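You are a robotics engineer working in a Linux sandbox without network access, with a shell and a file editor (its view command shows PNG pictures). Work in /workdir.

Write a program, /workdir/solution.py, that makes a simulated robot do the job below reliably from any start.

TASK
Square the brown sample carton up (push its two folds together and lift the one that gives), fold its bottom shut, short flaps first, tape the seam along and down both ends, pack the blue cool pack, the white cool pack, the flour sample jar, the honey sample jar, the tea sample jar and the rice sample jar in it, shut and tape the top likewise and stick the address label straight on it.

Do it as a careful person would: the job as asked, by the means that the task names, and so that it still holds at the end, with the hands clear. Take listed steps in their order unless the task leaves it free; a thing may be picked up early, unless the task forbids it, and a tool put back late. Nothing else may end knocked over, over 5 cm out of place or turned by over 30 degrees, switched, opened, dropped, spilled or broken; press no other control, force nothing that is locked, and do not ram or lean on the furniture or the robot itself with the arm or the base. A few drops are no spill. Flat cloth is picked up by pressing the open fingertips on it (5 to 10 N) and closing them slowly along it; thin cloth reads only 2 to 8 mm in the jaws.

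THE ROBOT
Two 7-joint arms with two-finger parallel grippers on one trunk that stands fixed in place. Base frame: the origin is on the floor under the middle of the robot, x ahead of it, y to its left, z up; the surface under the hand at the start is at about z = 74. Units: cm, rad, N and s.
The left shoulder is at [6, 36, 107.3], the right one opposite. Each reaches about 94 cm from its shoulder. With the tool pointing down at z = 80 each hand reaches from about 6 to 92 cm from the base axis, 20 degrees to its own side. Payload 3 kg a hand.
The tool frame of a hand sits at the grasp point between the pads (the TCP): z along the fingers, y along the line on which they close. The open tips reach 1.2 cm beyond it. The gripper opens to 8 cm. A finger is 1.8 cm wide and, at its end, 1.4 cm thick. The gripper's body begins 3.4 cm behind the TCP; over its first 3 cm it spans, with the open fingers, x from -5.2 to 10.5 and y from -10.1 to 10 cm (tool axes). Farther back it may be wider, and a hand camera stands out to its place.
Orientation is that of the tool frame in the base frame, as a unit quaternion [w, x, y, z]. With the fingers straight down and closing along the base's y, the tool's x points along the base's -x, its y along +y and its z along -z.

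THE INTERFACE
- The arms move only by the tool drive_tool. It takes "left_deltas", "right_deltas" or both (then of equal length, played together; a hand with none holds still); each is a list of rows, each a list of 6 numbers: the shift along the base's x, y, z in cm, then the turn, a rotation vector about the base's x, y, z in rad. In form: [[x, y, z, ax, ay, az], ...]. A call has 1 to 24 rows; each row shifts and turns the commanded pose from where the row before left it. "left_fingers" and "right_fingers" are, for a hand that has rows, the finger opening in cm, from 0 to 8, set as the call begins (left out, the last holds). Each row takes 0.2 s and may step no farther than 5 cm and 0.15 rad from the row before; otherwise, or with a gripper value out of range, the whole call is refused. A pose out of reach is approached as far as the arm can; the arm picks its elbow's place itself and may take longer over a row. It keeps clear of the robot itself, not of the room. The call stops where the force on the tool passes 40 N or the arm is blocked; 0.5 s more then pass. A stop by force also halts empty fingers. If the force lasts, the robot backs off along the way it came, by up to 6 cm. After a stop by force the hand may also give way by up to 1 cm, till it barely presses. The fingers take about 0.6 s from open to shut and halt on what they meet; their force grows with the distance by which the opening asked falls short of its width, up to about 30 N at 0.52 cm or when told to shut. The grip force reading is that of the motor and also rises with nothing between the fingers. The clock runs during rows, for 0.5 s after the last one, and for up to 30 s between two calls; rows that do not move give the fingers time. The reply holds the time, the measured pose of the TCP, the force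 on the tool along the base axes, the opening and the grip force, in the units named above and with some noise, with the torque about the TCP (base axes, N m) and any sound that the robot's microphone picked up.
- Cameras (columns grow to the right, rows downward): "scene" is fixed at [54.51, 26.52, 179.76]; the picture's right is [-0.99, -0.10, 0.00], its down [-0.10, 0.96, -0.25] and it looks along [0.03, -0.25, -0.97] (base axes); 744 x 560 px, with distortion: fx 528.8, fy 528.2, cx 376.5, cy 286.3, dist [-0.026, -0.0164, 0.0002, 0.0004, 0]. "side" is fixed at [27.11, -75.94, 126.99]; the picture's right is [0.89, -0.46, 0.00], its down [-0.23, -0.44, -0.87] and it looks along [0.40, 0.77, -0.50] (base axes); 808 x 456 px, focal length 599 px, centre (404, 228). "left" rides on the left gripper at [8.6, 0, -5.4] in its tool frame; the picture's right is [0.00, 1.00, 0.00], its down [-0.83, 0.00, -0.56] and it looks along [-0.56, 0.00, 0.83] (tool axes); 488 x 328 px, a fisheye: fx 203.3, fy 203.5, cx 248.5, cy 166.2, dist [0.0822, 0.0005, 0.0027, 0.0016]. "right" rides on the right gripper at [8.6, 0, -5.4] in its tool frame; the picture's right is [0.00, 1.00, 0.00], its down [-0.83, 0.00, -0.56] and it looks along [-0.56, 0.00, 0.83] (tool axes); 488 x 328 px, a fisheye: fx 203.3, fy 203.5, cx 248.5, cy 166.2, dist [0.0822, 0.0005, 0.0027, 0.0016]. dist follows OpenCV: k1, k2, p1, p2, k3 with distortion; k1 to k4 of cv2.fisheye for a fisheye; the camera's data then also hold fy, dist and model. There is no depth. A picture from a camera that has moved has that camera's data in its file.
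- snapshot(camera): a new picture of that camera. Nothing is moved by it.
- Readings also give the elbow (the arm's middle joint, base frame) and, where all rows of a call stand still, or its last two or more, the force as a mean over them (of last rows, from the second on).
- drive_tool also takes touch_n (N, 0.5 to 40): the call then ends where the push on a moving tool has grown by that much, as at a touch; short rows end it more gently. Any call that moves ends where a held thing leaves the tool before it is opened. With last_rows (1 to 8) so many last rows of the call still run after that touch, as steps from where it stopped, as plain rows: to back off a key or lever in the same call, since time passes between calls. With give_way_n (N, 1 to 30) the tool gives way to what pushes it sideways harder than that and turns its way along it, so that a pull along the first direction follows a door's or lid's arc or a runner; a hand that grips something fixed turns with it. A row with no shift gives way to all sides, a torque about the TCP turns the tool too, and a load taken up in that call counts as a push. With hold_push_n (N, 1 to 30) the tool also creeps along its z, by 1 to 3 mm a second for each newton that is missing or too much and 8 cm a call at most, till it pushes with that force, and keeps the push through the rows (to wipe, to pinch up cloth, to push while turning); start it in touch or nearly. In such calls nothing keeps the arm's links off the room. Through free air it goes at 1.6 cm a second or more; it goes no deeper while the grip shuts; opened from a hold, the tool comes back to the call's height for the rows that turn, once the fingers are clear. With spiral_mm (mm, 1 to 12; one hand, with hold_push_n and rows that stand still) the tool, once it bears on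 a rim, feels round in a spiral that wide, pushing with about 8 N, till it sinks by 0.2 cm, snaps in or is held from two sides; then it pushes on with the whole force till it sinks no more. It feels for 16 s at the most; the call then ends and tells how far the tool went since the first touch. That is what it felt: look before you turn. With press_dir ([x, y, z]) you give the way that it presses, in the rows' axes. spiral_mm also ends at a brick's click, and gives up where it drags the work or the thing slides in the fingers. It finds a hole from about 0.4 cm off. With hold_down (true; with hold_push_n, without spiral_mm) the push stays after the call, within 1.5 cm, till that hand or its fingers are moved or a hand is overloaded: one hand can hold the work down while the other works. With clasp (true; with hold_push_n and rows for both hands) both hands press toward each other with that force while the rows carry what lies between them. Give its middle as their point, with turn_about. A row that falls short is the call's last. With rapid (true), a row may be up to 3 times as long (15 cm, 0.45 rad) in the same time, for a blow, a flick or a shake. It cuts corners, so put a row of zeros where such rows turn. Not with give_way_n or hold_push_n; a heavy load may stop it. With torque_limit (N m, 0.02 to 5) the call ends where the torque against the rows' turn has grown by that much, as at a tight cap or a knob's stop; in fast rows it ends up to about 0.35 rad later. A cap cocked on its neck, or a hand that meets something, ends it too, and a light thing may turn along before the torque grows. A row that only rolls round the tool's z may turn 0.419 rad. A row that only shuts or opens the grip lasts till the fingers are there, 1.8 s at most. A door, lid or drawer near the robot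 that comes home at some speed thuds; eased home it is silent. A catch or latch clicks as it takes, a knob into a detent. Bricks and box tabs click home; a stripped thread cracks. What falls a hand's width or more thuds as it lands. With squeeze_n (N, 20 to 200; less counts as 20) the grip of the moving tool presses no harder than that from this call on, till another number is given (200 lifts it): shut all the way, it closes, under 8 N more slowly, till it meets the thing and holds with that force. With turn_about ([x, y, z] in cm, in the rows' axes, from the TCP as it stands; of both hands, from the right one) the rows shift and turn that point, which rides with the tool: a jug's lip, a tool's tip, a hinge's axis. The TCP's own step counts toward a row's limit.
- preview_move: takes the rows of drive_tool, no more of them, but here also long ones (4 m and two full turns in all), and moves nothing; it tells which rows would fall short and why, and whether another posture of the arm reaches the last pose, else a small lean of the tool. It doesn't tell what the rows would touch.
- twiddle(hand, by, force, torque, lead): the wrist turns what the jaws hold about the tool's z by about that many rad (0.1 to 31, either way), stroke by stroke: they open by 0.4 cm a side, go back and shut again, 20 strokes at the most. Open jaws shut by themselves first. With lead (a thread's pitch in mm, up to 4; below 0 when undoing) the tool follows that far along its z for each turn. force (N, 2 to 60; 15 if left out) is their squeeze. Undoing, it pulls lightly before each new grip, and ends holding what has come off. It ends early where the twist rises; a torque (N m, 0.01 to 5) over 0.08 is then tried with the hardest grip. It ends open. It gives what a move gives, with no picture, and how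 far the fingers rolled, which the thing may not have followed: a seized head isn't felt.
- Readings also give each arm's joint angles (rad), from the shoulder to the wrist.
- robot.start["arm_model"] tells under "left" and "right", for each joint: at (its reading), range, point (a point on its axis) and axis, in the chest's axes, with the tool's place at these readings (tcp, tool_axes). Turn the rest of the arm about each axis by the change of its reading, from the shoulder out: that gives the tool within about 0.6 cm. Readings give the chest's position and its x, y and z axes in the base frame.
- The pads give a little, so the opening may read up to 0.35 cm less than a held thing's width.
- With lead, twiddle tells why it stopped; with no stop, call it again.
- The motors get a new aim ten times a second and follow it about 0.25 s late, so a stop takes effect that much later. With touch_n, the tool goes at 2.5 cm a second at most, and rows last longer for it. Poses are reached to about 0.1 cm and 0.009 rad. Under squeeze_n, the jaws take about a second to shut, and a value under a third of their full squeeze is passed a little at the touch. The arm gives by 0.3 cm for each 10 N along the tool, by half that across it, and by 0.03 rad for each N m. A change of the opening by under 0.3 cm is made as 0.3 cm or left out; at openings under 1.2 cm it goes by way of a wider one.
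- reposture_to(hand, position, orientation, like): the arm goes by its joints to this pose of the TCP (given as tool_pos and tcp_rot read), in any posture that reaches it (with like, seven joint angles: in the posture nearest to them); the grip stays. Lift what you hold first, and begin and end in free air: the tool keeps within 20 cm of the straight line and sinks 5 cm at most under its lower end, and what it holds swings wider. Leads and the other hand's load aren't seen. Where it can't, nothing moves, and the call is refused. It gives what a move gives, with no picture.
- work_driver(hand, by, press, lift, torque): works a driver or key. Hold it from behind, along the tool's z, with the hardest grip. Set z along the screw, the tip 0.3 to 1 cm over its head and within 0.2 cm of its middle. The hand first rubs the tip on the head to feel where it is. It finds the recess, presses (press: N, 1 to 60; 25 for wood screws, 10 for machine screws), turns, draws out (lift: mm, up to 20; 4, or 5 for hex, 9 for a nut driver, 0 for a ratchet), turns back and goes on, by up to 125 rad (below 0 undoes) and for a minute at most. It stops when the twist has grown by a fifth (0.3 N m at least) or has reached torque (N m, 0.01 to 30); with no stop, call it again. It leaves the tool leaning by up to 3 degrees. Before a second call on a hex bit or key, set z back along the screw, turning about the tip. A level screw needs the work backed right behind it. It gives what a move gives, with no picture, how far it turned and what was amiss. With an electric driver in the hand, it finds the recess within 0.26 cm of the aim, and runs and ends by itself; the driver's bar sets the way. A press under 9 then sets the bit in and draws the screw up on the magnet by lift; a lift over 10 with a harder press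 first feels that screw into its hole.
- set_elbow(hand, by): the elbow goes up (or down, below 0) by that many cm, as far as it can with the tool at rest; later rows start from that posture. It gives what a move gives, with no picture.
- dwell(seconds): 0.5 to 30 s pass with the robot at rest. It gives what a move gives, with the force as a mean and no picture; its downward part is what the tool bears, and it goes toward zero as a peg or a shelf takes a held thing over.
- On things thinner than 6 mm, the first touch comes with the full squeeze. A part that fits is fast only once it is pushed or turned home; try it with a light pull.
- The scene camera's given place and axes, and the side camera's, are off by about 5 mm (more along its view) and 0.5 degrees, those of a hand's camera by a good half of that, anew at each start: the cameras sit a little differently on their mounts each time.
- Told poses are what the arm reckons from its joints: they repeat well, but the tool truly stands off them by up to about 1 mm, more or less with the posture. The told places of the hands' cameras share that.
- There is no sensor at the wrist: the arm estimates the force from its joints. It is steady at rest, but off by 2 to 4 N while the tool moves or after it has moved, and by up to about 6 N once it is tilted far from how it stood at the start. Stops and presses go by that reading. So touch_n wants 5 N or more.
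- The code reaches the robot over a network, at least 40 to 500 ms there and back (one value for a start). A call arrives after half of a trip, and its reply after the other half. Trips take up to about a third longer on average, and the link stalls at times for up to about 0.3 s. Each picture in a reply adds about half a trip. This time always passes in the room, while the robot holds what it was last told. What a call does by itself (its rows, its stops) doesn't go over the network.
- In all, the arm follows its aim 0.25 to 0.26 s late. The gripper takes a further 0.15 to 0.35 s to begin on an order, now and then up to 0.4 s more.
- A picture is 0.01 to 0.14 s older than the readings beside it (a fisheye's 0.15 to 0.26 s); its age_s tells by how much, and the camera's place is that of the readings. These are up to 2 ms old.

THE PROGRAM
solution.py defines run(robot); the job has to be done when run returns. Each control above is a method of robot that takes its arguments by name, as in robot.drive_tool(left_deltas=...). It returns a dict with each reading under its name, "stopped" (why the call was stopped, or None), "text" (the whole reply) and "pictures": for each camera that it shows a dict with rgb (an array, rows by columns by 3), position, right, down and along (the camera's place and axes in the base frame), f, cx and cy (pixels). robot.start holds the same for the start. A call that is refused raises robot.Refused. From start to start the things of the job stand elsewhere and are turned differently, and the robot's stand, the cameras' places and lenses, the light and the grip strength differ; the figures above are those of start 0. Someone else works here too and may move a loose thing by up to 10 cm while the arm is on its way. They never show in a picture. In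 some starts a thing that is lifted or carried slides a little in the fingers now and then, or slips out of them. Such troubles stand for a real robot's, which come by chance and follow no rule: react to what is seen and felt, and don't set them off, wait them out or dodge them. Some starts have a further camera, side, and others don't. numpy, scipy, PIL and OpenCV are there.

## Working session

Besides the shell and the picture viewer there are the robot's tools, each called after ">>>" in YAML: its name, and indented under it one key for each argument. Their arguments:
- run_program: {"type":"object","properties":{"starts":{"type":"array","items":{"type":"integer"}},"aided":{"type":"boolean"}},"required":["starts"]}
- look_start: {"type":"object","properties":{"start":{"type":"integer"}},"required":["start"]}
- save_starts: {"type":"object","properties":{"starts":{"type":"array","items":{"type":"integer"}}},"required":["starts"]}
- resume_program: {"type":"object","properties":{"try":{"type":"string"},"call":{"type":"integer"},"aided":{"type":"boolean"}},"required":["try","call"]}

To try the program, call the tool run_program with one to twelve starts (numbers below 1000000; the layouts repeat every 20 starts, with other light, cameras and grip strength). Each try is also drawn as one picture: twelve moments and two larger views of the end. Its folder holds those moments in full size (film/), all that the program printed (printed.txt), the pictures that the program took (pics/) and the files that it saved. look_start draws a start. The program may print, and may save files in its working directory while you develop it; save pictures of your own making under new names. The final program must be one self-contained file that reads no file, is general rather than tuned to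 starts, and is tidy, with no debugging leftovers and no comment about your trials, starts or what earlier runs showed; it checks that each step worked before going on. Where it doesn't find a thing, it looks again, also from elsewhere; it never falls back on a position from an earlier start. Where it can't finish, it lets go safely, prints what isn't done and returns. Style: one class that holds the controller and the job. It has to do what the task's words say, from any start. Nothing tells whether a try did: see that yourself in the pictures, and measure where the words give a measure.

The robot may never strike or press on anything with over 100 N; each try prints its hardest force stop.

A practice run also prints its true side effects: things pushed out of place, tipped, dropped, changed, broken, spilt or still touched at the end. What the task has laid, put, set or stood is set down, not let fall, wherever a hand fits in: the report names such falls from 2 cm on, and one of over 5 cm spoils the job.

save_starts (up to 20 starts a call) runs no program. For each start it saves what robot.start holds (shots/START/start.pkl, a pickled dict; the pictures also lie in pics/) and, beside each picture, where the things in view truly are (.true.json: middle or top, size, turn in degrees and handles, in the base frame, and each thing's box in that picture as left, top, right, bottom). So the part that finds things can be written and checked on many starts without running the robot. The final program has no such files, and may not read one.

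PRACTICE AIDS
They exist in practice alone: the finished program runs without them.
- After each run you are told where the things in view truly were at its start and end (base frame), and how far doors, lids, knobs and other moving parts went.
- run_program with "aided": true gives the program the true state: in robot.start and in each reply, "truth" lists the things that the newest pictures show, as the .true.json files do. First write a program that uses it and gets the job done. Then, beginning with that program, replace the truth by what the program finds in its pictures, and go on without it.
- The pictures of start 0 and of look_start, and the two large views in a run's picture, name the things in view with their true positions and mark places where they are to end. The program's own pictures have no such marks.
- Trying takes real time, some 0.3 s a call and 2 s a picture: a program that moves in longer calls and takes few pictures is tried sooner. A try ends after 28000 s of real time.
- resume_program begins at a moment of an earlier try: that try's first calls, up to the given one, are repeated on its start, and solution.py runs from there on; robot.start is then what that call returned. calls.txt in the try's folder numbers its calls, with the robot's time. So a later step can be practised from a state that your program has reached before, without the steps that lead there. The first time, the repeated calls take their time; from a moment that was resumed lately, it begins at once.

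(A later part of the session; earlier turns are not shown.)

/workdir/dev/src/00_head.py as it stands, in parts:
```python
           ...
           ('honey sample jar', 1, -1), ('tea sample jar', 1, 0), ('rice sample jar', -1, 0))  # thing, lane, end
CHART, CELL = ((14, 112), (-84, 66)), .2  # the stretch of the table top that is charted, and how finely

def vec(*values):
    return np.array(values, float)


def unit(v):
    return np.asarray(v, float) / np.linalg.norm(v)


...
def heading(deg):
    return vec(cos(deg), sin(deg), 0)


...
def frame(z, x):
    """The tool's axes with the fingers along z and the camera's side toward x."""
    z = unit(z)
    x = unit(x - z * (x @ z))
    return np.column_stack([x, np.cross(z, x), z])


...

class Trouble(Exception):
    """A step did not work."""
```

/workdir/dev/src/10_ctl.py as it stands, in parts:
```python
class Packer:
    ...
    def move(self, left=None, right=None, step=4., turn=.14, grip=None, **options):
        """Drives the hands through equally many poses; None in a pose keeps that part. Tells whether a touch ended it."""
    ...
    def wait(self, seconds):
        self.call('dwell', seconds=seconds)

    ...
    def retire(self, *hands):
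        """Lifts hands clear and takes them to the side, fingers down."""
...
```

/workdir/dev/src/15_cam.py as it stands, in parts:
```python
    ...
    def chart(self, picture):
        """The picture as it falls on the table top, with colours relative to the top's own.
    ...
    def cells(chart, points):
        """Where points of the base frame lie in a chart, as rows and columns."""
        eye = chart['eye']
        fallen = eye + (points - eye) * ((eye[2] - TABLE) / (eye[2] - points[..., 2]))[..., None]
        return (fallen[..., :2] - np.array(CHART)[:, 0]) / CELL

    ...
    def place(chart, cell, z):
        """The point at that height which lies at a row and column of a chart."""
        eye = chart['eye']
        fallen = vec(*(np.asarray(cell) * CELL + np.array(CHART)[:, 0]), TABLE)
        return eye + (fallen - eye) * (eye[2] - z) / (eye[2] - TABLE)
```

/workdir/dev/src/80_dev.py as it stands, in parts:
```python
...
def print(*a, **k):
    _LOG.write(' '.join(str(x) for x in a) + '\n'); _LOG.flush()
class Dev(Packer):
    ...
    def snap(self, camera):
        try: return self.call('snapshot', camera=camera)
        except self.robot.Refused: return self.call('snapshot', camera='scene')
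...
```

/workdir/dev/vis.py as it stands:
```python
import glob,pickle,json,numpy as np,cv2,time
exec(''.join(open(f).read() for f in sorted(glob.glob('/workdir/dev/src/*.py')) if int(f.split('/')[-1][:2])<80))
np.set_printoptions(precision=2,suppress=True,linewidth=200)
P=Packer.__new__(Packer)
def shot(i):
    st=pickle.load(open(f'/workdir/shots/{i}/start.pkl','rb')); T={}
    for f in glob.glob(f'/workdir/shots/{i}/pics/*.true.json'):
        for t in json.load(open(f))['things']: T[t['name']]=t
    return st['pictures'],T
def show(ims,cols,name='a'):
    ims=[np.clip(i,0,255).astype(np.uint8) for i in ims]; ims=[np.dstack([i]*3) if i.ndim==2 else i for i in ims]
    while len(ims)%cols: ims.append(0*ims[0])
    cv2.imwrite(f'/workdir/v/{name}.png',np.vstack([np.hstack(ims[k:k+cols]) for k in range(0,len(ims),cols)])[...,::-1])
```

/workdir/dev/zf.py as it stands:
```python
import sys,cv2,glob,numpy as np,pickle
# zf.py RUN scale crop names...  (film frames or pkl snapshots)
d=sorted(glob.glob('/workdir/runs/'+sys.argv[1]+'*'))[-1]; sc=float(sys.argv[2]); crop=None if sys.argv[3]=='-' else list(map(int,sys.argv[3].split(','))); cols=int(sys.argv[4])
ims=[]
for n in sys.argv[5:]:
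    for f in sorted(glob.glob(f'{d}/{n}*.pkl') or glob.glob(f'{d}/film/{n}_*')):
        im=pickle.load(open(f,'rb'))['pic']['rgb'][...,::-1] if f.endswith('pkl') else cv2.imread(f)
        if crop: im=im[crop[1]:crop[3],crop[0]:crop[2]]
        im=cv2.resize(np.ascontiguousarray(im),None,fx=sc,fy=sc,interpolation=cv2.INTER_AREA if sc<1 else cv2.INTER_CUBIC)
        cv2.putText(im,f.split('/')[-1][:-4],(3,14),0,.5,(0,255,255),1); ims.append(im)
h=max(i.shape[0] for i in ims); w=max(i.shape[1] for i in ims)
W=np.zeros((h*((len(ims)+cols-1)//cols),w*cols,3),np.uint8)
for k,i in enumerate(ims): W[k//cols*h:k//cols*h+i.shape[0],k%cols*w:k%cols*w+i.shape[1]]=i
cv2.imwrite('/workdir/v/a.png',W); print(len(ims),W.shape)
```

>>> resume_program:
  try: "035_start9"
  call: 148
  aided: true

```text
start 9: the program ran to its end; ended at 451 s after 94 calls; force stops 0; side effects: none; picture: runs/037_start9/film.png
truly, at the start (base frame, cm): brown sample carton middle [59.0, -8.5, 74.2], turned -90.0 degrees; blue cool pack middle [45.9, 35.7, 75.2], turned -120.0 degrees; brown sample carton inside top [54.5, -8.5, 82.8], turned -90.0 degrees; white cool pack middle [57.3, 36.7, 75.2], turned -44.0 degrees; flour sample jar middle [48.5, 10.0, 76.0], turned -102.0 degrees; honey sample jar middle [44.9, 18.2, 76.0], turned 13.0 degrees; tea sample jar middle [57.0, 10.0, 76.0], turned -75.0 degrees; rice sample jar middle [44.9, 26.5, 76.0], turned 106.0 degrees; address label middle [72.0, 16.5, 81.5], turned -90.0 degrees; brown sample carton left bottom flap middle [50.0, -5.0, 74.9], turned to 0.0 degrees (shut 90.0, open 0.0); brown sample carton front bottom flap middle [49.6, -8.5, 74.2], turned to 0.0 degrees (shut 90.0, open 0.0); brown sample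 carton left wall middle [59.0, -5.0, 74.9], turned to 2.0 degrees (shut 90.0, open 0.0); brown sample carton back bottom flap middle [49.6, -25.5, 75.2], turned to 0.0 degrees (shut 90.0, open 0.0); brown sample carton left top flap middle [68.0, -5.0, 74.9], turned to 0.0 degrees (shut 90.0, open 0.0); brown sample carton back wall middle [59.0, -25.5, 75.2], turned to 178.0 degrees (shut 90.0, open 0.0); brown sample carton front top flap middle [68.4, -8.5, 74.2], turned to 0.0 degrees (shut 90.0, open 0.0)
truly, at the end (base frame, cm): brown sample carton middle [45.5, -18.8, 79.2], turned 93.0 degrees; blue cool pack middle [57.6, -9.4, 75.9], turned -96.0 degrees; brown sample carton inside top [54.1, -18.4, 74.8], turned 93.0 degrees; white cool pack middle [58.4, -27.0, 75.9], turned -80.0 degrees; flour sample jar middle [49.5, -8.9, 76.8], turned -124.0 degrees; honey sample jar middle [50.5, -22.0, 76.9], turned -2.0 degrees; tea sample jar middle [58.8, 1.9, 76.3], turned -150.0 degrees; rice sample jar middle [44.9, 26.5, 76.0], turned 106.0 degrees; address label middle [72.0, 16.5, 81.5], turned -90.0 degrees; brown sample carton right top flap middle [53.6, -6.1, 88.2], turned to 0.7 degrees (shut 90.0, open 0.0); brown sample carton front top flap middle [45.5, -18.8, 88.6], turned to -0.0 degrees (shut 90.0, open 0.0); brown sample carton back top flap middle [62.9, -17.6, 88.6], turned to -1.3 degrees (shut 90.0, open 0.0); brown sample carton right wall middle [53.6, -6.0, 79.2], turned to 88.5 degrees (shut 90.0, open 0.0); brown sample carton left top flap middle [54.7, -30.5, 88.2], turned to -1.1 degrees (shut 90.0, open 0.0); brown sample carton back wall middle [62.8, -17.6, 79.2], turned to 91.5 degrees (shut 90.0, open 0.0); brown sample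 carton right bottom flap middle [53.9, -10.3, 74.5], turned to 89.7 degrees (shut 90.0, open 0.0)
truly, parts that move: brown sample carton left bottom flap turns from 90 (shut) to 0 (open) degrees: 0 at the start, 0 to 89.9 on the way, 89.7 at the end; brown sample carton front bottom flap turns from 90 (shut) to 0 (open) degrees: 0 at the start, 0 to 90.2 on the way, 90 at the end; brown sample carton left wall turns from 90 (shut) to 0 (open) degrees: 2 at the start, 2 to 88.5 on the way, 88.5 at the end; brown sample carton back bottom flap turns from 90 (shut) to 0 (open) degrees: 0 at the start, 0 to 90 on the way, 90 at the end; brown sample carton left top flap turns from 90 (shut) to 0 (open) degrees: 0 at the start, -1.5 to 0 on the way, -1.1 at the end; brown sample carton back wall turns from 90 (shut) to 0 (open) degrees: 178 at the start, 91.5 to 178 on the way, 91.5 at the end; brown sample carton front top flap turns from 90 (shut) to 0 (open) degrees: 0 at the start, 0 to 0.1 on the way, -0 at the end; brown sample carton back top flap turns from 90 (shut) to 0 (open) degrees: 0.8 at the start, -1.4 to 0.8 on the way, -1.3 at the end
```

```bash
cd /workdir/dev; sed -i 's/stopped|reach/stopped|leant|reach/' lgs; ./lgs | grep -v '^   thing'
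```

```text
/workdir/runs/037_start9/
== pack at call 148 qL [-0.3  0.3  0.9  2.2  2.1  0.7  0.5] qR [-0.   0.7 -0.2  1.4  1.2  2.   0.8]
   note width 4.95
      blue cool pack [ 9.1 -4.  75.9] -98.0 0
      brown sample carton inside [-0.1 -0.1 74.8] 90.0 None
   note width 4.98
      blue cool pack [ 8.9 -4.1 75.9] -98.0 0
      brown sample carton inside [-0.3 -0.2 74.8] 90.0 None
      white cool pack [-8.9 -4.  75.9] -81.0 0
   note width 4.55
      blue cool pack [ 8.9 -4.1 75.9] -98.0 0
      brown sample carton inside [-0.2 -0.2 74.8] 90.0 None
      white cool pack [-8.9 -4.  75.9] -81.0 0
      flour sample jar [ 9.2  3.4 76.8] -123.0 0
   note width 4.52
[230] 436s pack L[51.2,-18.4,80.1] F[0,-1,36] w7.9 C[45.7,-20.7,79.2]y94t90
[231] 437s pack L[50.9,-17.7,80.1] F[1,-13,36] w6.4 C[45.5,-20.0,79.2]y93t90
      blue cool pack [ 7.6 -3.6 75.9] -96.0 0
      brown sample carton inside [-1.4 -0.1 74.8] 93.0 None
      white cool pack [-10.   -4.4  75.9] -80.0 0
      flour sample jar [ 8.1  4.5 76.8] -124.0 0
      honey sample jar [-5.   3.5 76.9] -2.0 75
[238] 446s pack L[57.2,11.3,77.4] F[-3,2,9] w4.5 C[45.5,-18.8,79.2]y93t90
   note width 4.52
[239] 447s pack L[57.1,11.4,80.0] F[-1,-1,1] w4.5 C[45.5,-18.8,79.2]y93t90
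[240] 449s pack L[57.0,11.3,99.8] F[-1,-1,1] w4.5 C[45.5,-18.8,79.2]y93t90
[241] 451s pack L[53.4,-7.0,99.9] F[0,0,3] w0.0 C[45.5,-18.8,79.2]y93t90 | ~thud | stopped in row 8 (left hand): the held thing left the tool; the commanded pose is now the measured one
TROUBLE stopped in row 8 (left hand): the held thing left the tool; the commanded pose is now the measured one
```

```bash
cd /workdir/dev; sed -n '/^\[20[0-9]\]/,/^\[238/p' ../runs/037_start9/log.txt | sed 's/ fb=90//; s/ kb=90//; s/ [lr]b=90//g; s/ lw=88//' | cut -c1-150 | grep -v '^      '; ls ../runs/037_start9/*.pkl; python3 zf.py 037 1 - 3 '18*left' '19*left' '2*left'
```

```text
[200] 382s pack L[48.6,10.2,77.1] F[0,0,3] w4.5 C[45.5,-17.3,79.2]y90t90
   note width 4.55
[201] 383s pack L[48.6,10.2,80.2] F[-1,-2,1] w4.5 C[45.5,-17.3,79.2]y90t90
[202] 385s pack L[48.6,10.2,99.9] F[-1,0,2] w4.5 C[45.5,-17.3,79.2]y90t90
[203] 388s pack L[51.4,-16.8,99.9] F[-2,0,2] w4.5 C[45.5,-17.3,79.2]y90t90
[204] 391s pack L[50.7,-14.3,80.0] F[-2,-2,3] w4.5 C[45.4,-17.2,79.2]y90t90
[205] 392s pack L[50.7,-14.3,78.0] F[0,1,2] w4.5 C[45.4,-17.2,79.2]y90t90
[206] 394s pack L[50.7,-14.3,78.0] F[0,1,3] w5.9 C[45.4,-17.2,79.2]y90t90
[207] 395s pack L[50.6,-14.4,81.4] F[-1,0,1] w5.9 C[45.4,-17.2,79.2]y90t90
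[208] 396s pack L[50.7,-18.6,81.4] F[-2,0,2] w0.0 C[45.4,-17.2,79.2]y90t90
[209] 398s pack L[50.7,-18.6,78.0] F[-1,-1,3] w0.0 C[45.4,-17.2,79.2]y90t90
[210] 400s pack L[50.7,-15.7,78.3] F[-1,-3,7] w0.0 C[45.4,-17.2,79.2]y90t90
[211] 403s pack L[50.7,-15.7,78.3] F[-1,-2,2] w8.0 C[45.4,-17.2,79.2]y90t90
[212] 404s pack L[50.7,-16.8,78.0] F[0,1,2] w6.5 C[45.4,-17.2,79.2]y90t90
[213] 406s pack L[51.4,-16.8,99.9] F[-2,0,2] w6.5 C[45.5,-17.2,79.2]y90t90
   thing {'name': 'honey sample jar', 'centre': [44.9, 18.2, 76.0], 'size': [4.7, 4.7, 4.1], 'yaw': 13.0, 'tilt': 0, 'foot_top_z': [74.0, 78.1]}
[216] 410s pack L[45.0,18.3,100.8] F[-1,0,3] w7.4 C[45.5,-17.2,79.2]y90t90
[217] 412s pack L[45.0,18.4,81.9] F[-1,-2,2] w7.4 C[45.5,-17.2,79.2]y90t90
[218] 414s pack L[45.0,18.4,77.1] F[0,-1,4] w7.4 C[45.5,-17.2,79.2]y90t90
[219] 416s pack L[45.0,18.4,77.1] F[0,-1,3] w4.5 C[45.5,-17.2,79.2]y90t90
   note width 4.52
[220] 416s pack L[45.0,18.4,80.1] F[-1,-1,1] w4.5 C[45.5,-17.2,79.2]y90t90
[221] 418s pack L[45.0,18.4,99.9] F[-2,-1,2] w4.5 C[45.5,-17.2,79.2]y90t90
[222] 421s pack L[51.4,-16.8,99.9] F[-1,0,2] w4.5 C[45.5,-17.2,79.2]y90t90
[223] 424s pack L[50.6,-18.5,80.0] F[-1,0,2] w4.5 C[45.5,-17.2,79.2]y90t90
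[224] 425s pack L[50.7,-18.6,78.0] F[-1,0,1] w4.5 C[45.5,-17.2,79.2]y90t90
[225] 427s pack L[50.7,-18.5,78.0] F[-1,0,2] w5.9 C[45.5,-17.2,79.2]y90t90
[226] 428s pack L[50.7,-18.5,81.4] F[-2,0,1] w5.9 C[45.5,-17.2,79.2]y90t90
[227] 430s pack L[50.6,-14.3,81.3] F[-1,-1,0] w0.0 C[45.5,-17.2,79.2]y90t90
[228] 431s pack L[50.7,-14.3,78.0] F[-1,0,2] w0.0 C[45.5,-17.2,79.2]y90t90
[229] 433s pack L[50.7,-17.9,78.2] F[-1,4,6] w0.0 C[45.6,-20.3,79.2]y93t90
[230] 436s pack L[51.2,-18.4,80.1] F[0,-1,36] w7.9 C[45.7,-20.7,79.2]y94t90
[231] 437s pack L[50.9,-17.7,80.1] F[1,-13,36] w6.4 C[45.5,-20.0,79.2]y93t90
[232] 439s pack L[51.4,-16.7,99.8] F[-1,-2,2] w6.5 C[45.5,-18.8,79.2]y93t90
   thing {'name': 'tea sample jar', 'centre': [56.9, 11.1, 76.0], 'size': [4.7, 4.7, 4.1], 'yaw': -67.0, 'tilt': 0, 'foot_top_z': [74.0, 78.1]}
[235] 442s pack L[57.0,11.3,100.8] F[0,-2,3] w7.4 C[45.5,-18.8,79.2]y93t90
[236] 443s pack L[57.0,11.3,81.8] F[-2,0,4] w7.4 C[45.5,-18.8,79.2]y93t90
[237] 445s pack L[57.2,11.3,77.4] F[-2,1,10] w7.4 C[45.5,-18.8,79.2]y93t90
[238] 446s pack L[57.2,11.3,77.4] F[-3,2,9] w4.5 C[45.5,-18.8,79.2]y93t90
../runs/037_start9/158_pack_side.pkl
../runs/037_start9/176_pack_left.pkl
../runs/037_start9/177_pack_side.pkl
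../runs/037_start9/195_pack_left.pkl
../runs/037_start9/196_pack_side.pkl
../runs/037_start9/214_pack_left.pkl
../runs/037_start9/215_pack_side.pkl
../runs/037_start9/233_pack_left.pkl
../runs/037_start9/234_pack_side.pkl
../runs/037_start9/242_end_side.pkl
../runs/037_start9/state_pack.pkl
3 (328, 1464, 3)
```

View /workdir/v/a.png

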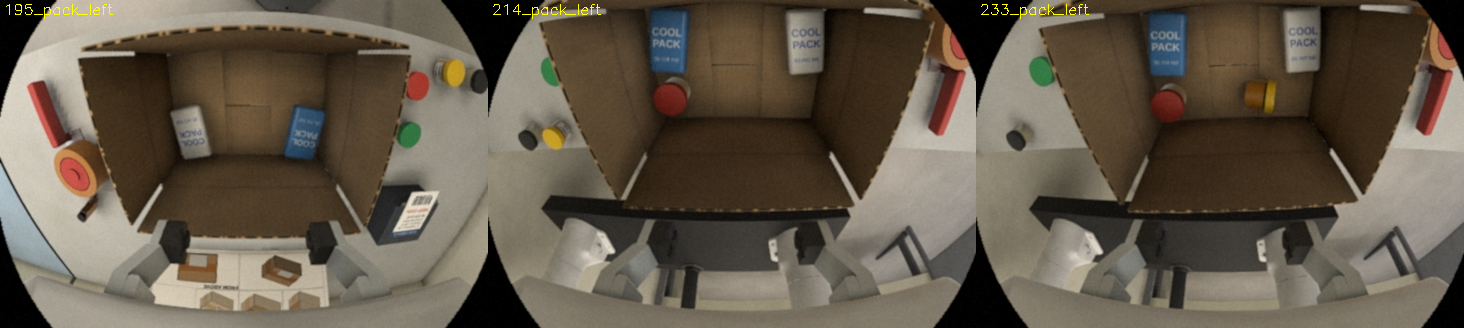

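```bash
cd /workdir/dev
cat > src/17_fit.py <<'EOF'

    @staticmethod
    def likeness(chart, colour):
        """How much each cell of a chart has that colour, from 0 to 1."""
        light = chart['rgb'].mean(axis=2)
        tint = chart['rgb'] / light[..., None] - 1
        strength = np.linalg.norm(tint, axis=2)
        if colour == 'white':
            like = np.clip((light - 1.02) / .2, 0, 1) * np.clip((.3 - strength) / .1, 0, 1)
        elif colour == 'black':
            like = np.clip((.85 - light) / .35, 0, 1) * np.clip((.4 - strength) / .15, 0, 1)
        else:
            own, spread = vec(*TINTS[colour][0]), TINTS[colour][1]
            share = tint @ unit(own)
            off = np.degrees(np.arccos(np.clip(share / (strength + 1e-6), -1, 1)))
            like = np.clip(1.5 * share / np.linalg.norm(own) - .3, 0, 1) * np.clip(2 - off / spread, 0, 1)
        return np.where(chart['seen'], like, 0).astype(np.float32)

    def contrast(self, chart, like, corners, margin):
        """How well the outline of a convex body parts a colour from its surroundings, at most 1."""
        hull = cv2.convexHull(self.cells(chart, corners).astype(np.float32))[:, 0].astype(float)
        hull = np.vstack([hull, hull[:1]])
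        sides = np.diff(hull, axis=0)
        lengths = np.linalg.norm(sides, axis=1) + 1e-9
        run = np.r_[0, np.cumsum(lengths)]
        marks = (np.arange(96) + .5) / 96 * run[-1]
        side = np.searchsorted(run, marks) - 1
        way = sides[side] / lengths[side, None]
        edge, outward = hull[side] + way * (marks - run[side])[:, None], way[:, ::-1] * (1, -1) * margin / CELL
        inner, outer, *seen = (ndimage.map_coordinates(layer, (edge + k * outward).T, order=1)
                               for layer, k in ((like, -1), (like, 1), (chart['seen'], -2), (chart['seen'], 2)))
        seen = seen[0] & seen[1]
        return float(((inner - outer) * seen).sum() / max(seen.sum(), 60))

    def fit(self, chart, like, shape, guesses, margin=.4):
        """Finds the x, y and heading at which a shape fits a colour best, from guesses on. Tells also how well."""
        def misfit(pose, layer, width):
            return -self.contrast(chart, layer, placed(shape, pose), width)

        size = np.linalg.norm(shape[:, :2], axis=1).max()
        soft, sharp = (cv2.GaussianBlur(like, (0, 0), blur / CELL) for blur in (1.5 * margin, margin / 2))
        found = []
        for pose in sorted(guesses, key=lambda guess: misfit(guess, soft, 2 * margin))[:3]:
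            for layer, width in ((soft, 2 * margin), (sharp, margin)):
                simplex = pose + np.vstack([0 * X, np.diag([width, width, np.degrees(width / size)])])
                best = optimize.minimize(misfit, pose, (layer, width), 'Nelder-Mead',
                                         options={'initial_simplex': simplex, 'xatol': .02, 'fatol': 1e-3, 'maxfev': 150})
                pose = best.x
            found.append((-best.fun, pose))
        return max(found, key=lambda pair: pair[0], default=(0, None))

    def patches(self, chart, like, z, least, most):
        """The middles of the patches of a colour that cover between least and most square centimetres."""
        mask = cv2.morphologyEx((like > .5).astype(np.uint8), cv2.MORPH_CLOSE, np.ones((5, 5), np.uint8))
        mask = cv2.morphologyEx(ndimage.binary_fill_holes(mask).astype(np.uint8), cv2.MORPH_OPEN, np.ones((3, 3), np.uint8))
        _, _, stats, middles = cv2.connectedComponentsWithStats(mask)
        return [self.place(chart, middle[::-1], z) for area, middle in zip(stats[1:, 4] * CELL ** 2, middles[1:])
                if least < area < most]

    def spot(self, chart, colour, shape, headings, allowed=lambda p: True):
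        """The best fit of a shape to any patch of its colour."""
        like = self.likeness(chart, colour)
        area = np.ptp(shape[:, 0]) * np.ptp(shape[:, 1])
        middles = filter(allowed, self.patches(chart, like, shape[:, 2].mean(), .25 * area, 3.5 * area))
        return self.fit(chart, like, shape, [vec(*p[:2], yaw) for p in middles for yaw in headings])
EOF
python3 - <<'EOF'
s=open('src/00_head.py').read()
s=s.replace("CHART, CELL =","""TINTS = {'brown': ((.26, .01, -.27), 16), 'orange': ((.52, 0, -.52), 12), 'red': ((.7, -.32, -.38), 12),
         'yellow': ((.47, .2, -.67), 9), 'green': ((-.36, .44, -.08), 22), 'blue': ((-.3, -.02, .32), 20)}
CHART, CELL =""")
s=s.replace("class Trouble(",'''def block(x, y, low, high):
    """The corners of a block of these half lengths, between two heights."""
    return np.array([(i * x, j * y, z) for i in (-1, 1) for j in (-1, 1) for z in (low, high)])


def drum(radius, low, high):
    return np.array([radius * heading(angle) + z * Z for angle in range(0, 360, 20) for z in (low, high)])


def placed(points, pose):
    """The points of a shape that stands at x, y and heading."""
    return points @ np.array([heading(pose[2]), heading(pose[2] + 90), Z]) + vec(*pose[:2], 0)


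class Trouble(''')
open('src/00_head.py','w').write(s)
EOF
cat > v1.py <<'EOF'
exec(open('vis.py').read())
LID=drum(2.3,76.9,78.1); PACK=block(2.5,4.25,74.1,76.4); LABEL=block(3.8,5.7,81.5,81.5); FLAT=block(20.55,13.6,74.2,75)
for i in range(20):
    pics,T=shot(i); out=f'{i}'
    for cam in ('left','scene'):
        try: ch=P.chart(pics[cam])
        except Trouble as e: out+=f' {cam}: {e}'; continue
        out+=f'\n   {cam}'; t0=time.time()
        for name,col,sh,hd in (('flour sample jar','red',LID,[0]),('honey sample jar','yellow',LID,[0]),('tea sample jar','green',LID,[0]),('rice sample jar','black',LID,[0]),('blue cool pack','blue',PACK,range(0,180,20)),('white cool pack','white',PACK,range(0,180,20)),('address label','white',LABEL,range(0,180,20))):
            sc,p=P.spot(ch,col,sh,hd,lambda p:p[1]>-5)
            t=T.get(name)
            if p is None or t is None: out+=f' {name[:3]} -'; continue
            e=p[:2]-t['centre'][:2]; out+=f' {name[:3]} {sc:.2f} '+(f'({e[0]:.1f},{e[1]:.1f}'+(f',{(p[2]-t["yaw"]+90)%180-90:.0f})' if len(hd)>1 else ')') if np.linalg.norm(e)<4 else 'XX')
        out+=f' {time.time()-t0:.1f}s'
    print(out)
EOF
python3 v1.py
```

```text
0
   left flo 0.68 (0.1,0.6) hon 0.77 (-0.3,-0.1) tea 0.66 (-0.1,0.3) ric 0.40 (-2.5,1.7) blu 0.60 (-0.2,0.2,-2) whi 0.37 (0.7,0.1,3) add 0.11 XX 0.6s
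   scene flo 0.64 (-0.2,-0.0) hon 0.82 (-0.1,0.1) tea 0.55 (-0.2,-0.1) ric 0.72 (-0.2,0.1) blu 0.85 (-0.2,-0.0,-0) whi 0.77 (-0.1,-0.2,-0) add 0.64 (-0.2,-0.1,0) 0.6s
1
   left flo 0.80 (0.1,0.7) hon 0.74 (-0.1,0.7) tea 0.61 (-0.0,0.6) ric 0.76 (0.2,0.4) blu 0.80 (0.2,0.5,-1) whi 0.44 (1.4,-0.1,-4) add 0.91 (-0.1,0.5,-1) 0.6s
   scene flo 0.71 (-0.2,-0.3) hon 0.66 (-0.3,-0.2) tea 0.70 (-0.4,-0.3) ric 0.76 (-0.4,-0.5) blu 0.74 (-0.2,-0.5,-0) whi 0.66 (-0.5,-0.4,1) add 0.66 (-0.5,-0.3,0) 0.6s
2
   left flo 0.77 (-0.6,-0.4) hon 0.82 (-0.4,-0.0) tea 0.57 (0.1,-0.6) ric 0.43 XX blu 0.74 (-0.5,-0.3,-0) whi 0.71 XX add 0.59 (-0.2,-0.6,-2) 0.5s
   scene flo 0.78 (0.5,-0.7) hon 0.80 (0.5,-0.7) tea 0.53 (0.4,-0.7) ric 0.76 (0.4,-0.6) blu 0.85 (0.3,-0.8,1) whi 0.75 (0.3,-0.8,0) add 0.66 (0.3,-0.7,-1) 0.6s
3
   left flo 0.74 (-0.1,-0.6) hon 0.68 (-0.2,-0.4) tea 0.63 (0.0,-0.5) ric 0.31 XX blu 0.16 (3.2,-0.9,4) whi 0.72 (-0.1,-0.5,0) add 0.64 (-1.3,-0.4,1) 0.6s
   scene flo 0.84 (-0.0,-0.8) hon 0.80 (0.1,-0.8) tea 0.81 (0.0,-0.9) ric 0.80 (0.4,-1.0) blu 0.77 (0.2,-1.0,0) whi 0.53 (0.3,-1.2,-3) add 0.68 (-0.2,-0.9,-0) 0.6s
4
   left flo 0.84 (-0.1,-1.0) hon 0.85 (-0.2,-0.3) tea 0.79 (-0.1,-0.9) ric 0.80 (0.0,-0.7) blu 0.78 (-0.2,-0.7,-1) whi 0.52 (1.7,-0.8,1) add 0.14 XX 0.6s
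   scene flo 0.62 (-0.4,0.8) hon - tea 0.52 (-0.6,0.8) ric 0.72 (-0.6,0.8) blu 0.77 (-0.6,0.6,0) whi 0.69 (-0.6,0.6,0) add 0.64 (-0.6,0.8,0) 0.6s
5
   left flo 0.78 (-0.0,0.0) hon 0.80 (0.1,-0.2) tea 0.69 (0.1,-0.0) ric 0.35 XX blu 0.18 XX whi 0.66 (0.2,-0.1,-0) add 0.69 (-1.3,-0.1,-0) 0.6s
   scene flo 0.79 (-0.8,-0.1) hon 0.82 (-1.0,0.3) tea 0.71 (-0.8,0.0) ric 0.69 (-1.0,0.1) blu 0.80 (-1.1,-0.1,2) whi 0.45 (-1.8,0.5,0) add 0.68 (-0.9,0.2,1) 0.6s
6
   left flo - hon 0.72 (0.4,-0.1) tea - ric 0.30 XX blu 0.81 (0.2,-0.2,0) whi 0.45 XX add 0.64 (-1.2,0.0,0) 0.5s
   scene flo 0.81 (0.2,0.3) hon 0.77 (0.2,0.5) tea 0.79 (0.1,0.4) ric 0.74 (0.2,0.4) blu 0.79 (0.1,0.7,0) whi 0.55 (0.3,1.1,1) add 0.70 (0.1,0.7,0) 0.6s
7
   left flo 0.76 (-0.3,-0.2) hon 0.72 (-0.5,-0.0) tea 0.86 (-0.4,-0.1) ric 0.30 XX blu 0.85 (-0.4,-0.1,-0) whi 0.53 (0.1,-0.5,1) add 0.69 (-1.8,-0.2,-0) 0.6s
   scene flo 0.89 (-0.4,0.2) hon 0.86 (-0.4,-0.0) tea 0.86 (-0.1,0.1) ric 0.57 XX blu 0.79 (-0.3,0.0,1) whi 0.64 (0.1,0.7,0) add 0.70 (-1.8,-0.1,-1) 0.6s
8
   left flo 0.81 (-0.4,-0.1) hon 0.74 (-0.3,0.1) tea 0.70 (-0.3,-0.0) ric 0.74 (-0.3,-0.1) blu 0.73 (-0.3,0.1,1) whi 0.60 XX add 0.43 (-3.1,-1.3,2) 0.6s
   scene flo 0.88 (1.1,-0.4) hon 0.77 (1.1,-0.3) tea 0.80 (1.1,-0.3) ric 0.71 (1.1,-0.3) blu 0.85 (1.0,-0.3,0) whi 0.70 (1.1,-0.5,-1) add 0.66 (0.8,-0.4,1) 0.6s
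9
   left flo 0.78 (-0.2,0.2) hon 0.65 (-0.3,0.3) tea 0.70 (-0.3,0.0) ric 0.82 (-0.2,0.1) blu 0.76 (-0.1,-0.0,-0) whi 0.47 (0.9,0.5,-4) add 0.26 XX 0.6s
   scene flo 0.85 (-0.3,0.5) hon 0.80 (-0.3,0.5) tea 0.80 (-0.3,0.5) ric 0.82 (-0.3,0.5) blu 0.75 (-0.4,0.5,-0) whi 0.46 (-0.2,0.5,-1) add 0.69 (-0.4,0.5,-0) 0.6s
10
   left flo 0.66 (0.5,-0.3) hon 0.64 (0.4,-0.3) tea 0.53 (0.6,-0.2) ric 0.31 XX blu 0.82 (0.3,-0.4,0) whi 0.53 (1.1,-0.2,-1) add 0.85 (0.3,-0.2,0) 0.6s
   scene flo 0.83 (0.1,0.3) hon 0.82 (0.1,0.2) tea 0.68 (0.1,0.2) ric 0.54 (0.0,0.2) blu 0.57 (0.3,0.1,-1) whi 0.50 XX add 0.69 (0.1,0.1,-1) 0.6s
11
   left flo - hon 0.57 (-0.1,0.4) tea 0.70 (-0.1,0.2) ric 0.73 (-0.0,0.2) blu 0.87 (0.0,0.2,-0) whi 0.47 (-0.2,0.4,0) add 0.66 (-0.1,0.1,-0) 0.6s
   scene flo 0.77 (0.7,-0.1) hon 0.74 (0.6,-0.1) tea 0.65 (0.6,-0.0) ric 0.75 (0.5,-0.1) blu 0.83 (0.5,-0.3,-0) whi 0.59 (0.4,-0.1,1) add 0.67 (0.4,-0.0,0) 0.6s
12
   left flo 0.68 (0.3,0.2) hon 0.80 (0.2,0.0) tea 0.69 (0.2,0.1) ric 0.75 (0.3,0.1) blu 0.76 (0.3,0.1,0) whi 0.75 XX add 0.78 (0.2,0.1,0) 0.6s
   scene flo 0.78 (-0.6,0.2) hon - tea 0.69 (-0.7,0.2) ric 0.41 XX blu 0.51 (-0.7,0.1,2) whi 0.45 XX add 0.69 (-0.8,0.2,0) 0.6s
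13
   left flo 0.76 (-0.5,0.0) hon 0.76 (-0.4,0.1) tea 0.76 (-0.5,0.2) ric 0.65 (-0.4,0.1) blu 0.87 (-0.6,0.1,0) whi 0.71 (-0.5,-0.2,-0) add 0.69 (-0.4,0.1,-0) 0.7s
   scene flo 0.82 (0.7,0.5) hon 0.73 (0.9,0.6) tea 0.78 (0.8,0.4) ric 0.84 (1.1,0.6) blu 0.63 (0.9,0.6,-1) whi 0.63 (0.9,0.1,-2) add 0.70 (-0.7,-0.3,-1) 0.6s
14
   left flo 0.67 (0.4,0.1) hon 0.67 (0.0,-0.1) tea 0.58 (0.2,-0.0) ric 0.75 (0.3,-0.3) blu 0.65 (0.4,-0.2,-0) whi 0.46 (-0.2,-0.4,3) add 0.25 XX 0.6s
   scene flo 0.69 (-0.3,-0.1) hon 0.78 (-0.5,-0.1) tea 0.67 (-0.4,-0.2) ric 0.71 (-0.2,-0.2) blu 0.85 (-0.4,-0.2,-0) whi 0.65 (-0.6,-0.3,1) add 0.67 (-0.5,-0.1,0) 0.6s
15
   left flo 0.84 (-0.4,-0.4) hon 0.78 (-0.6,-0.5) tea 0.83 (-0.7,-0.3) ric 0.71 (-0.4,-0.5) blu 0.70 (-0.5,-0.9,-1) whi 0.23 (-1.2,0.1,16) add 0.10 XX 0.5s
   scene flo 0.88 (-0.8,0.7) hon 0.85 (-0.7,0.6) tea 0.85 (-0.9,0.6) ric 0.79 (-0.7,0.7) blu 0.87 (-0.7,0.7,0) whi 0.55 (-0.7,1.3,-1) add 0.69 (-0.8,0.7,0) 0.6s
16
   left flo 0.76 (0.2,0.0) hon 0.82 (0.1,-0.0) tea 0.78 (0.1,-0.0) ric 0.37 XX blu 0.79 (0.2,-0.0,-1) whi 0.28 XX add 0.12 XX 0.6s
   scene flo 0.88 (-0.5,0.6) hon 0.54 (-0.5,0.6) tea 0.85 (-0.5,0.6) ric 0.59 (-0.6,0.7) blu 0.82 (-0.5,0.5,0) whi 0.45 (0.3,1.1,3) add 0.70 (-0.5,0.7,-1) 0.6s
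17
   left flo 0.69 (-0.2,0.1) hon 0.71 (-0.3,0.1) tea 0.68 (-0.4,0.1) ric 0.78 (-0.5,-0.3) blu 0.76 (-0.2,-0.3,-0) whi 0.51 (1.3,-0.6,1) add 0.30 XX 0.6s
   scene flo 0.71 (0.4,-0.3) hon 0.73 (0.3,-0.2) tea 0.63 (0.2,-0.1) ric 0.80 (0.0,-0.2) blu 0.84 (0.2,-0.4,1) whi 0.83 (0.1,-0.3,1) add 0.65 (0.2,-0.1,1) 0.6s
18
   left flo 0.80 (-0.2,-0.0) hon 0.73 (-0.2,0.0) tea 0.74 (-0.3,-0.0) ric 0.74 (-0.1,-0.1) blu 0.73 (-0.4,-0.1,-1) whi 0.68 XX add 0.38 (-3.0,0.1,-0) 0.6s
   scene flo - hon 0.78 (-0.1,0.8) tea 0.77 (-0.0,0.8) ric 0.73 (-0.1,0.7) blu 0.84 (-0.0,0.8,0) whi 0.58 (-0.0,0.8,0) add 0.70 (0.0,0.7,0) 0.6s
19
   left flo 0.35 (-0.4,-0.3) hon 0.74 (-0.1,-0.3) tea 0.80 (-0.0,-0.6) ric 0.69 (0.0,-0.3) blu 0.82 (0.0,-0.4,-1) whi 0.43 (-0.2,-0.1,4) add 0.70 (0.1,-0.5,0) 0.6s
   scene flo 0.77 (-0.6,-0.3) hon 0.76 (-0.4,-0.4) tea 0.83 (-0.6,-0.4) ric 0.69 (-0.6,-0.6) blu 0.71 (-0.5,-0.5,-0) whi 0.71 (-0.6,-0.6,0) add 0.69 (-0.7,-0.4,0) 0.6s
```

```bash
cd /workdir/dev; cat > xs.py <<'EOF'
class Dev(Dev):
    def run(self):
        self.base = 0; self.stage = 's'
        self.retire('left', 'right'); self.snap('left'); self.snap('right'); self.snap('scene')
        self.move([(vec(46, 22, 108), frame(-Z, -X))], [(vec(46, -15, 112), frame(-Z, -X))]); self.wait(.5); self.snap('left'); self.snap('right')
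        self.move([(vec(46, 40, 100), frame(-Z, -X))], [(vec(46, -55, 105), frame(-Z, -X))]); self.wait(.5); self.snap('left'); self.snap('right')
EOF
./b x=xs.py; cat > v2.py <<'EOF'
exec(open('vis.py').read())
ims=[]
for i in (0,3,5,7,10,13):
    pics,T=shot(i)
    for cam in ('scene','left'):
        ch=P.chart(pics[cam])
        for n in ('address label','white cool pack','rice sample jar'):
            c=P.cells(ch,vec(*T[n]['centre'])); ims.append(cv2.resize(cv2.getRectSubPix(ch['rgb'].astype(np.float32)*150*ch['seen'][...,None],(110,110),(float(c[1]),float(c[0]))),(220,220),interpolation=cv2.INTER_CUBIC))
show(ims,6)
EOF
python3 v2.py
```

```text
(no output)
```

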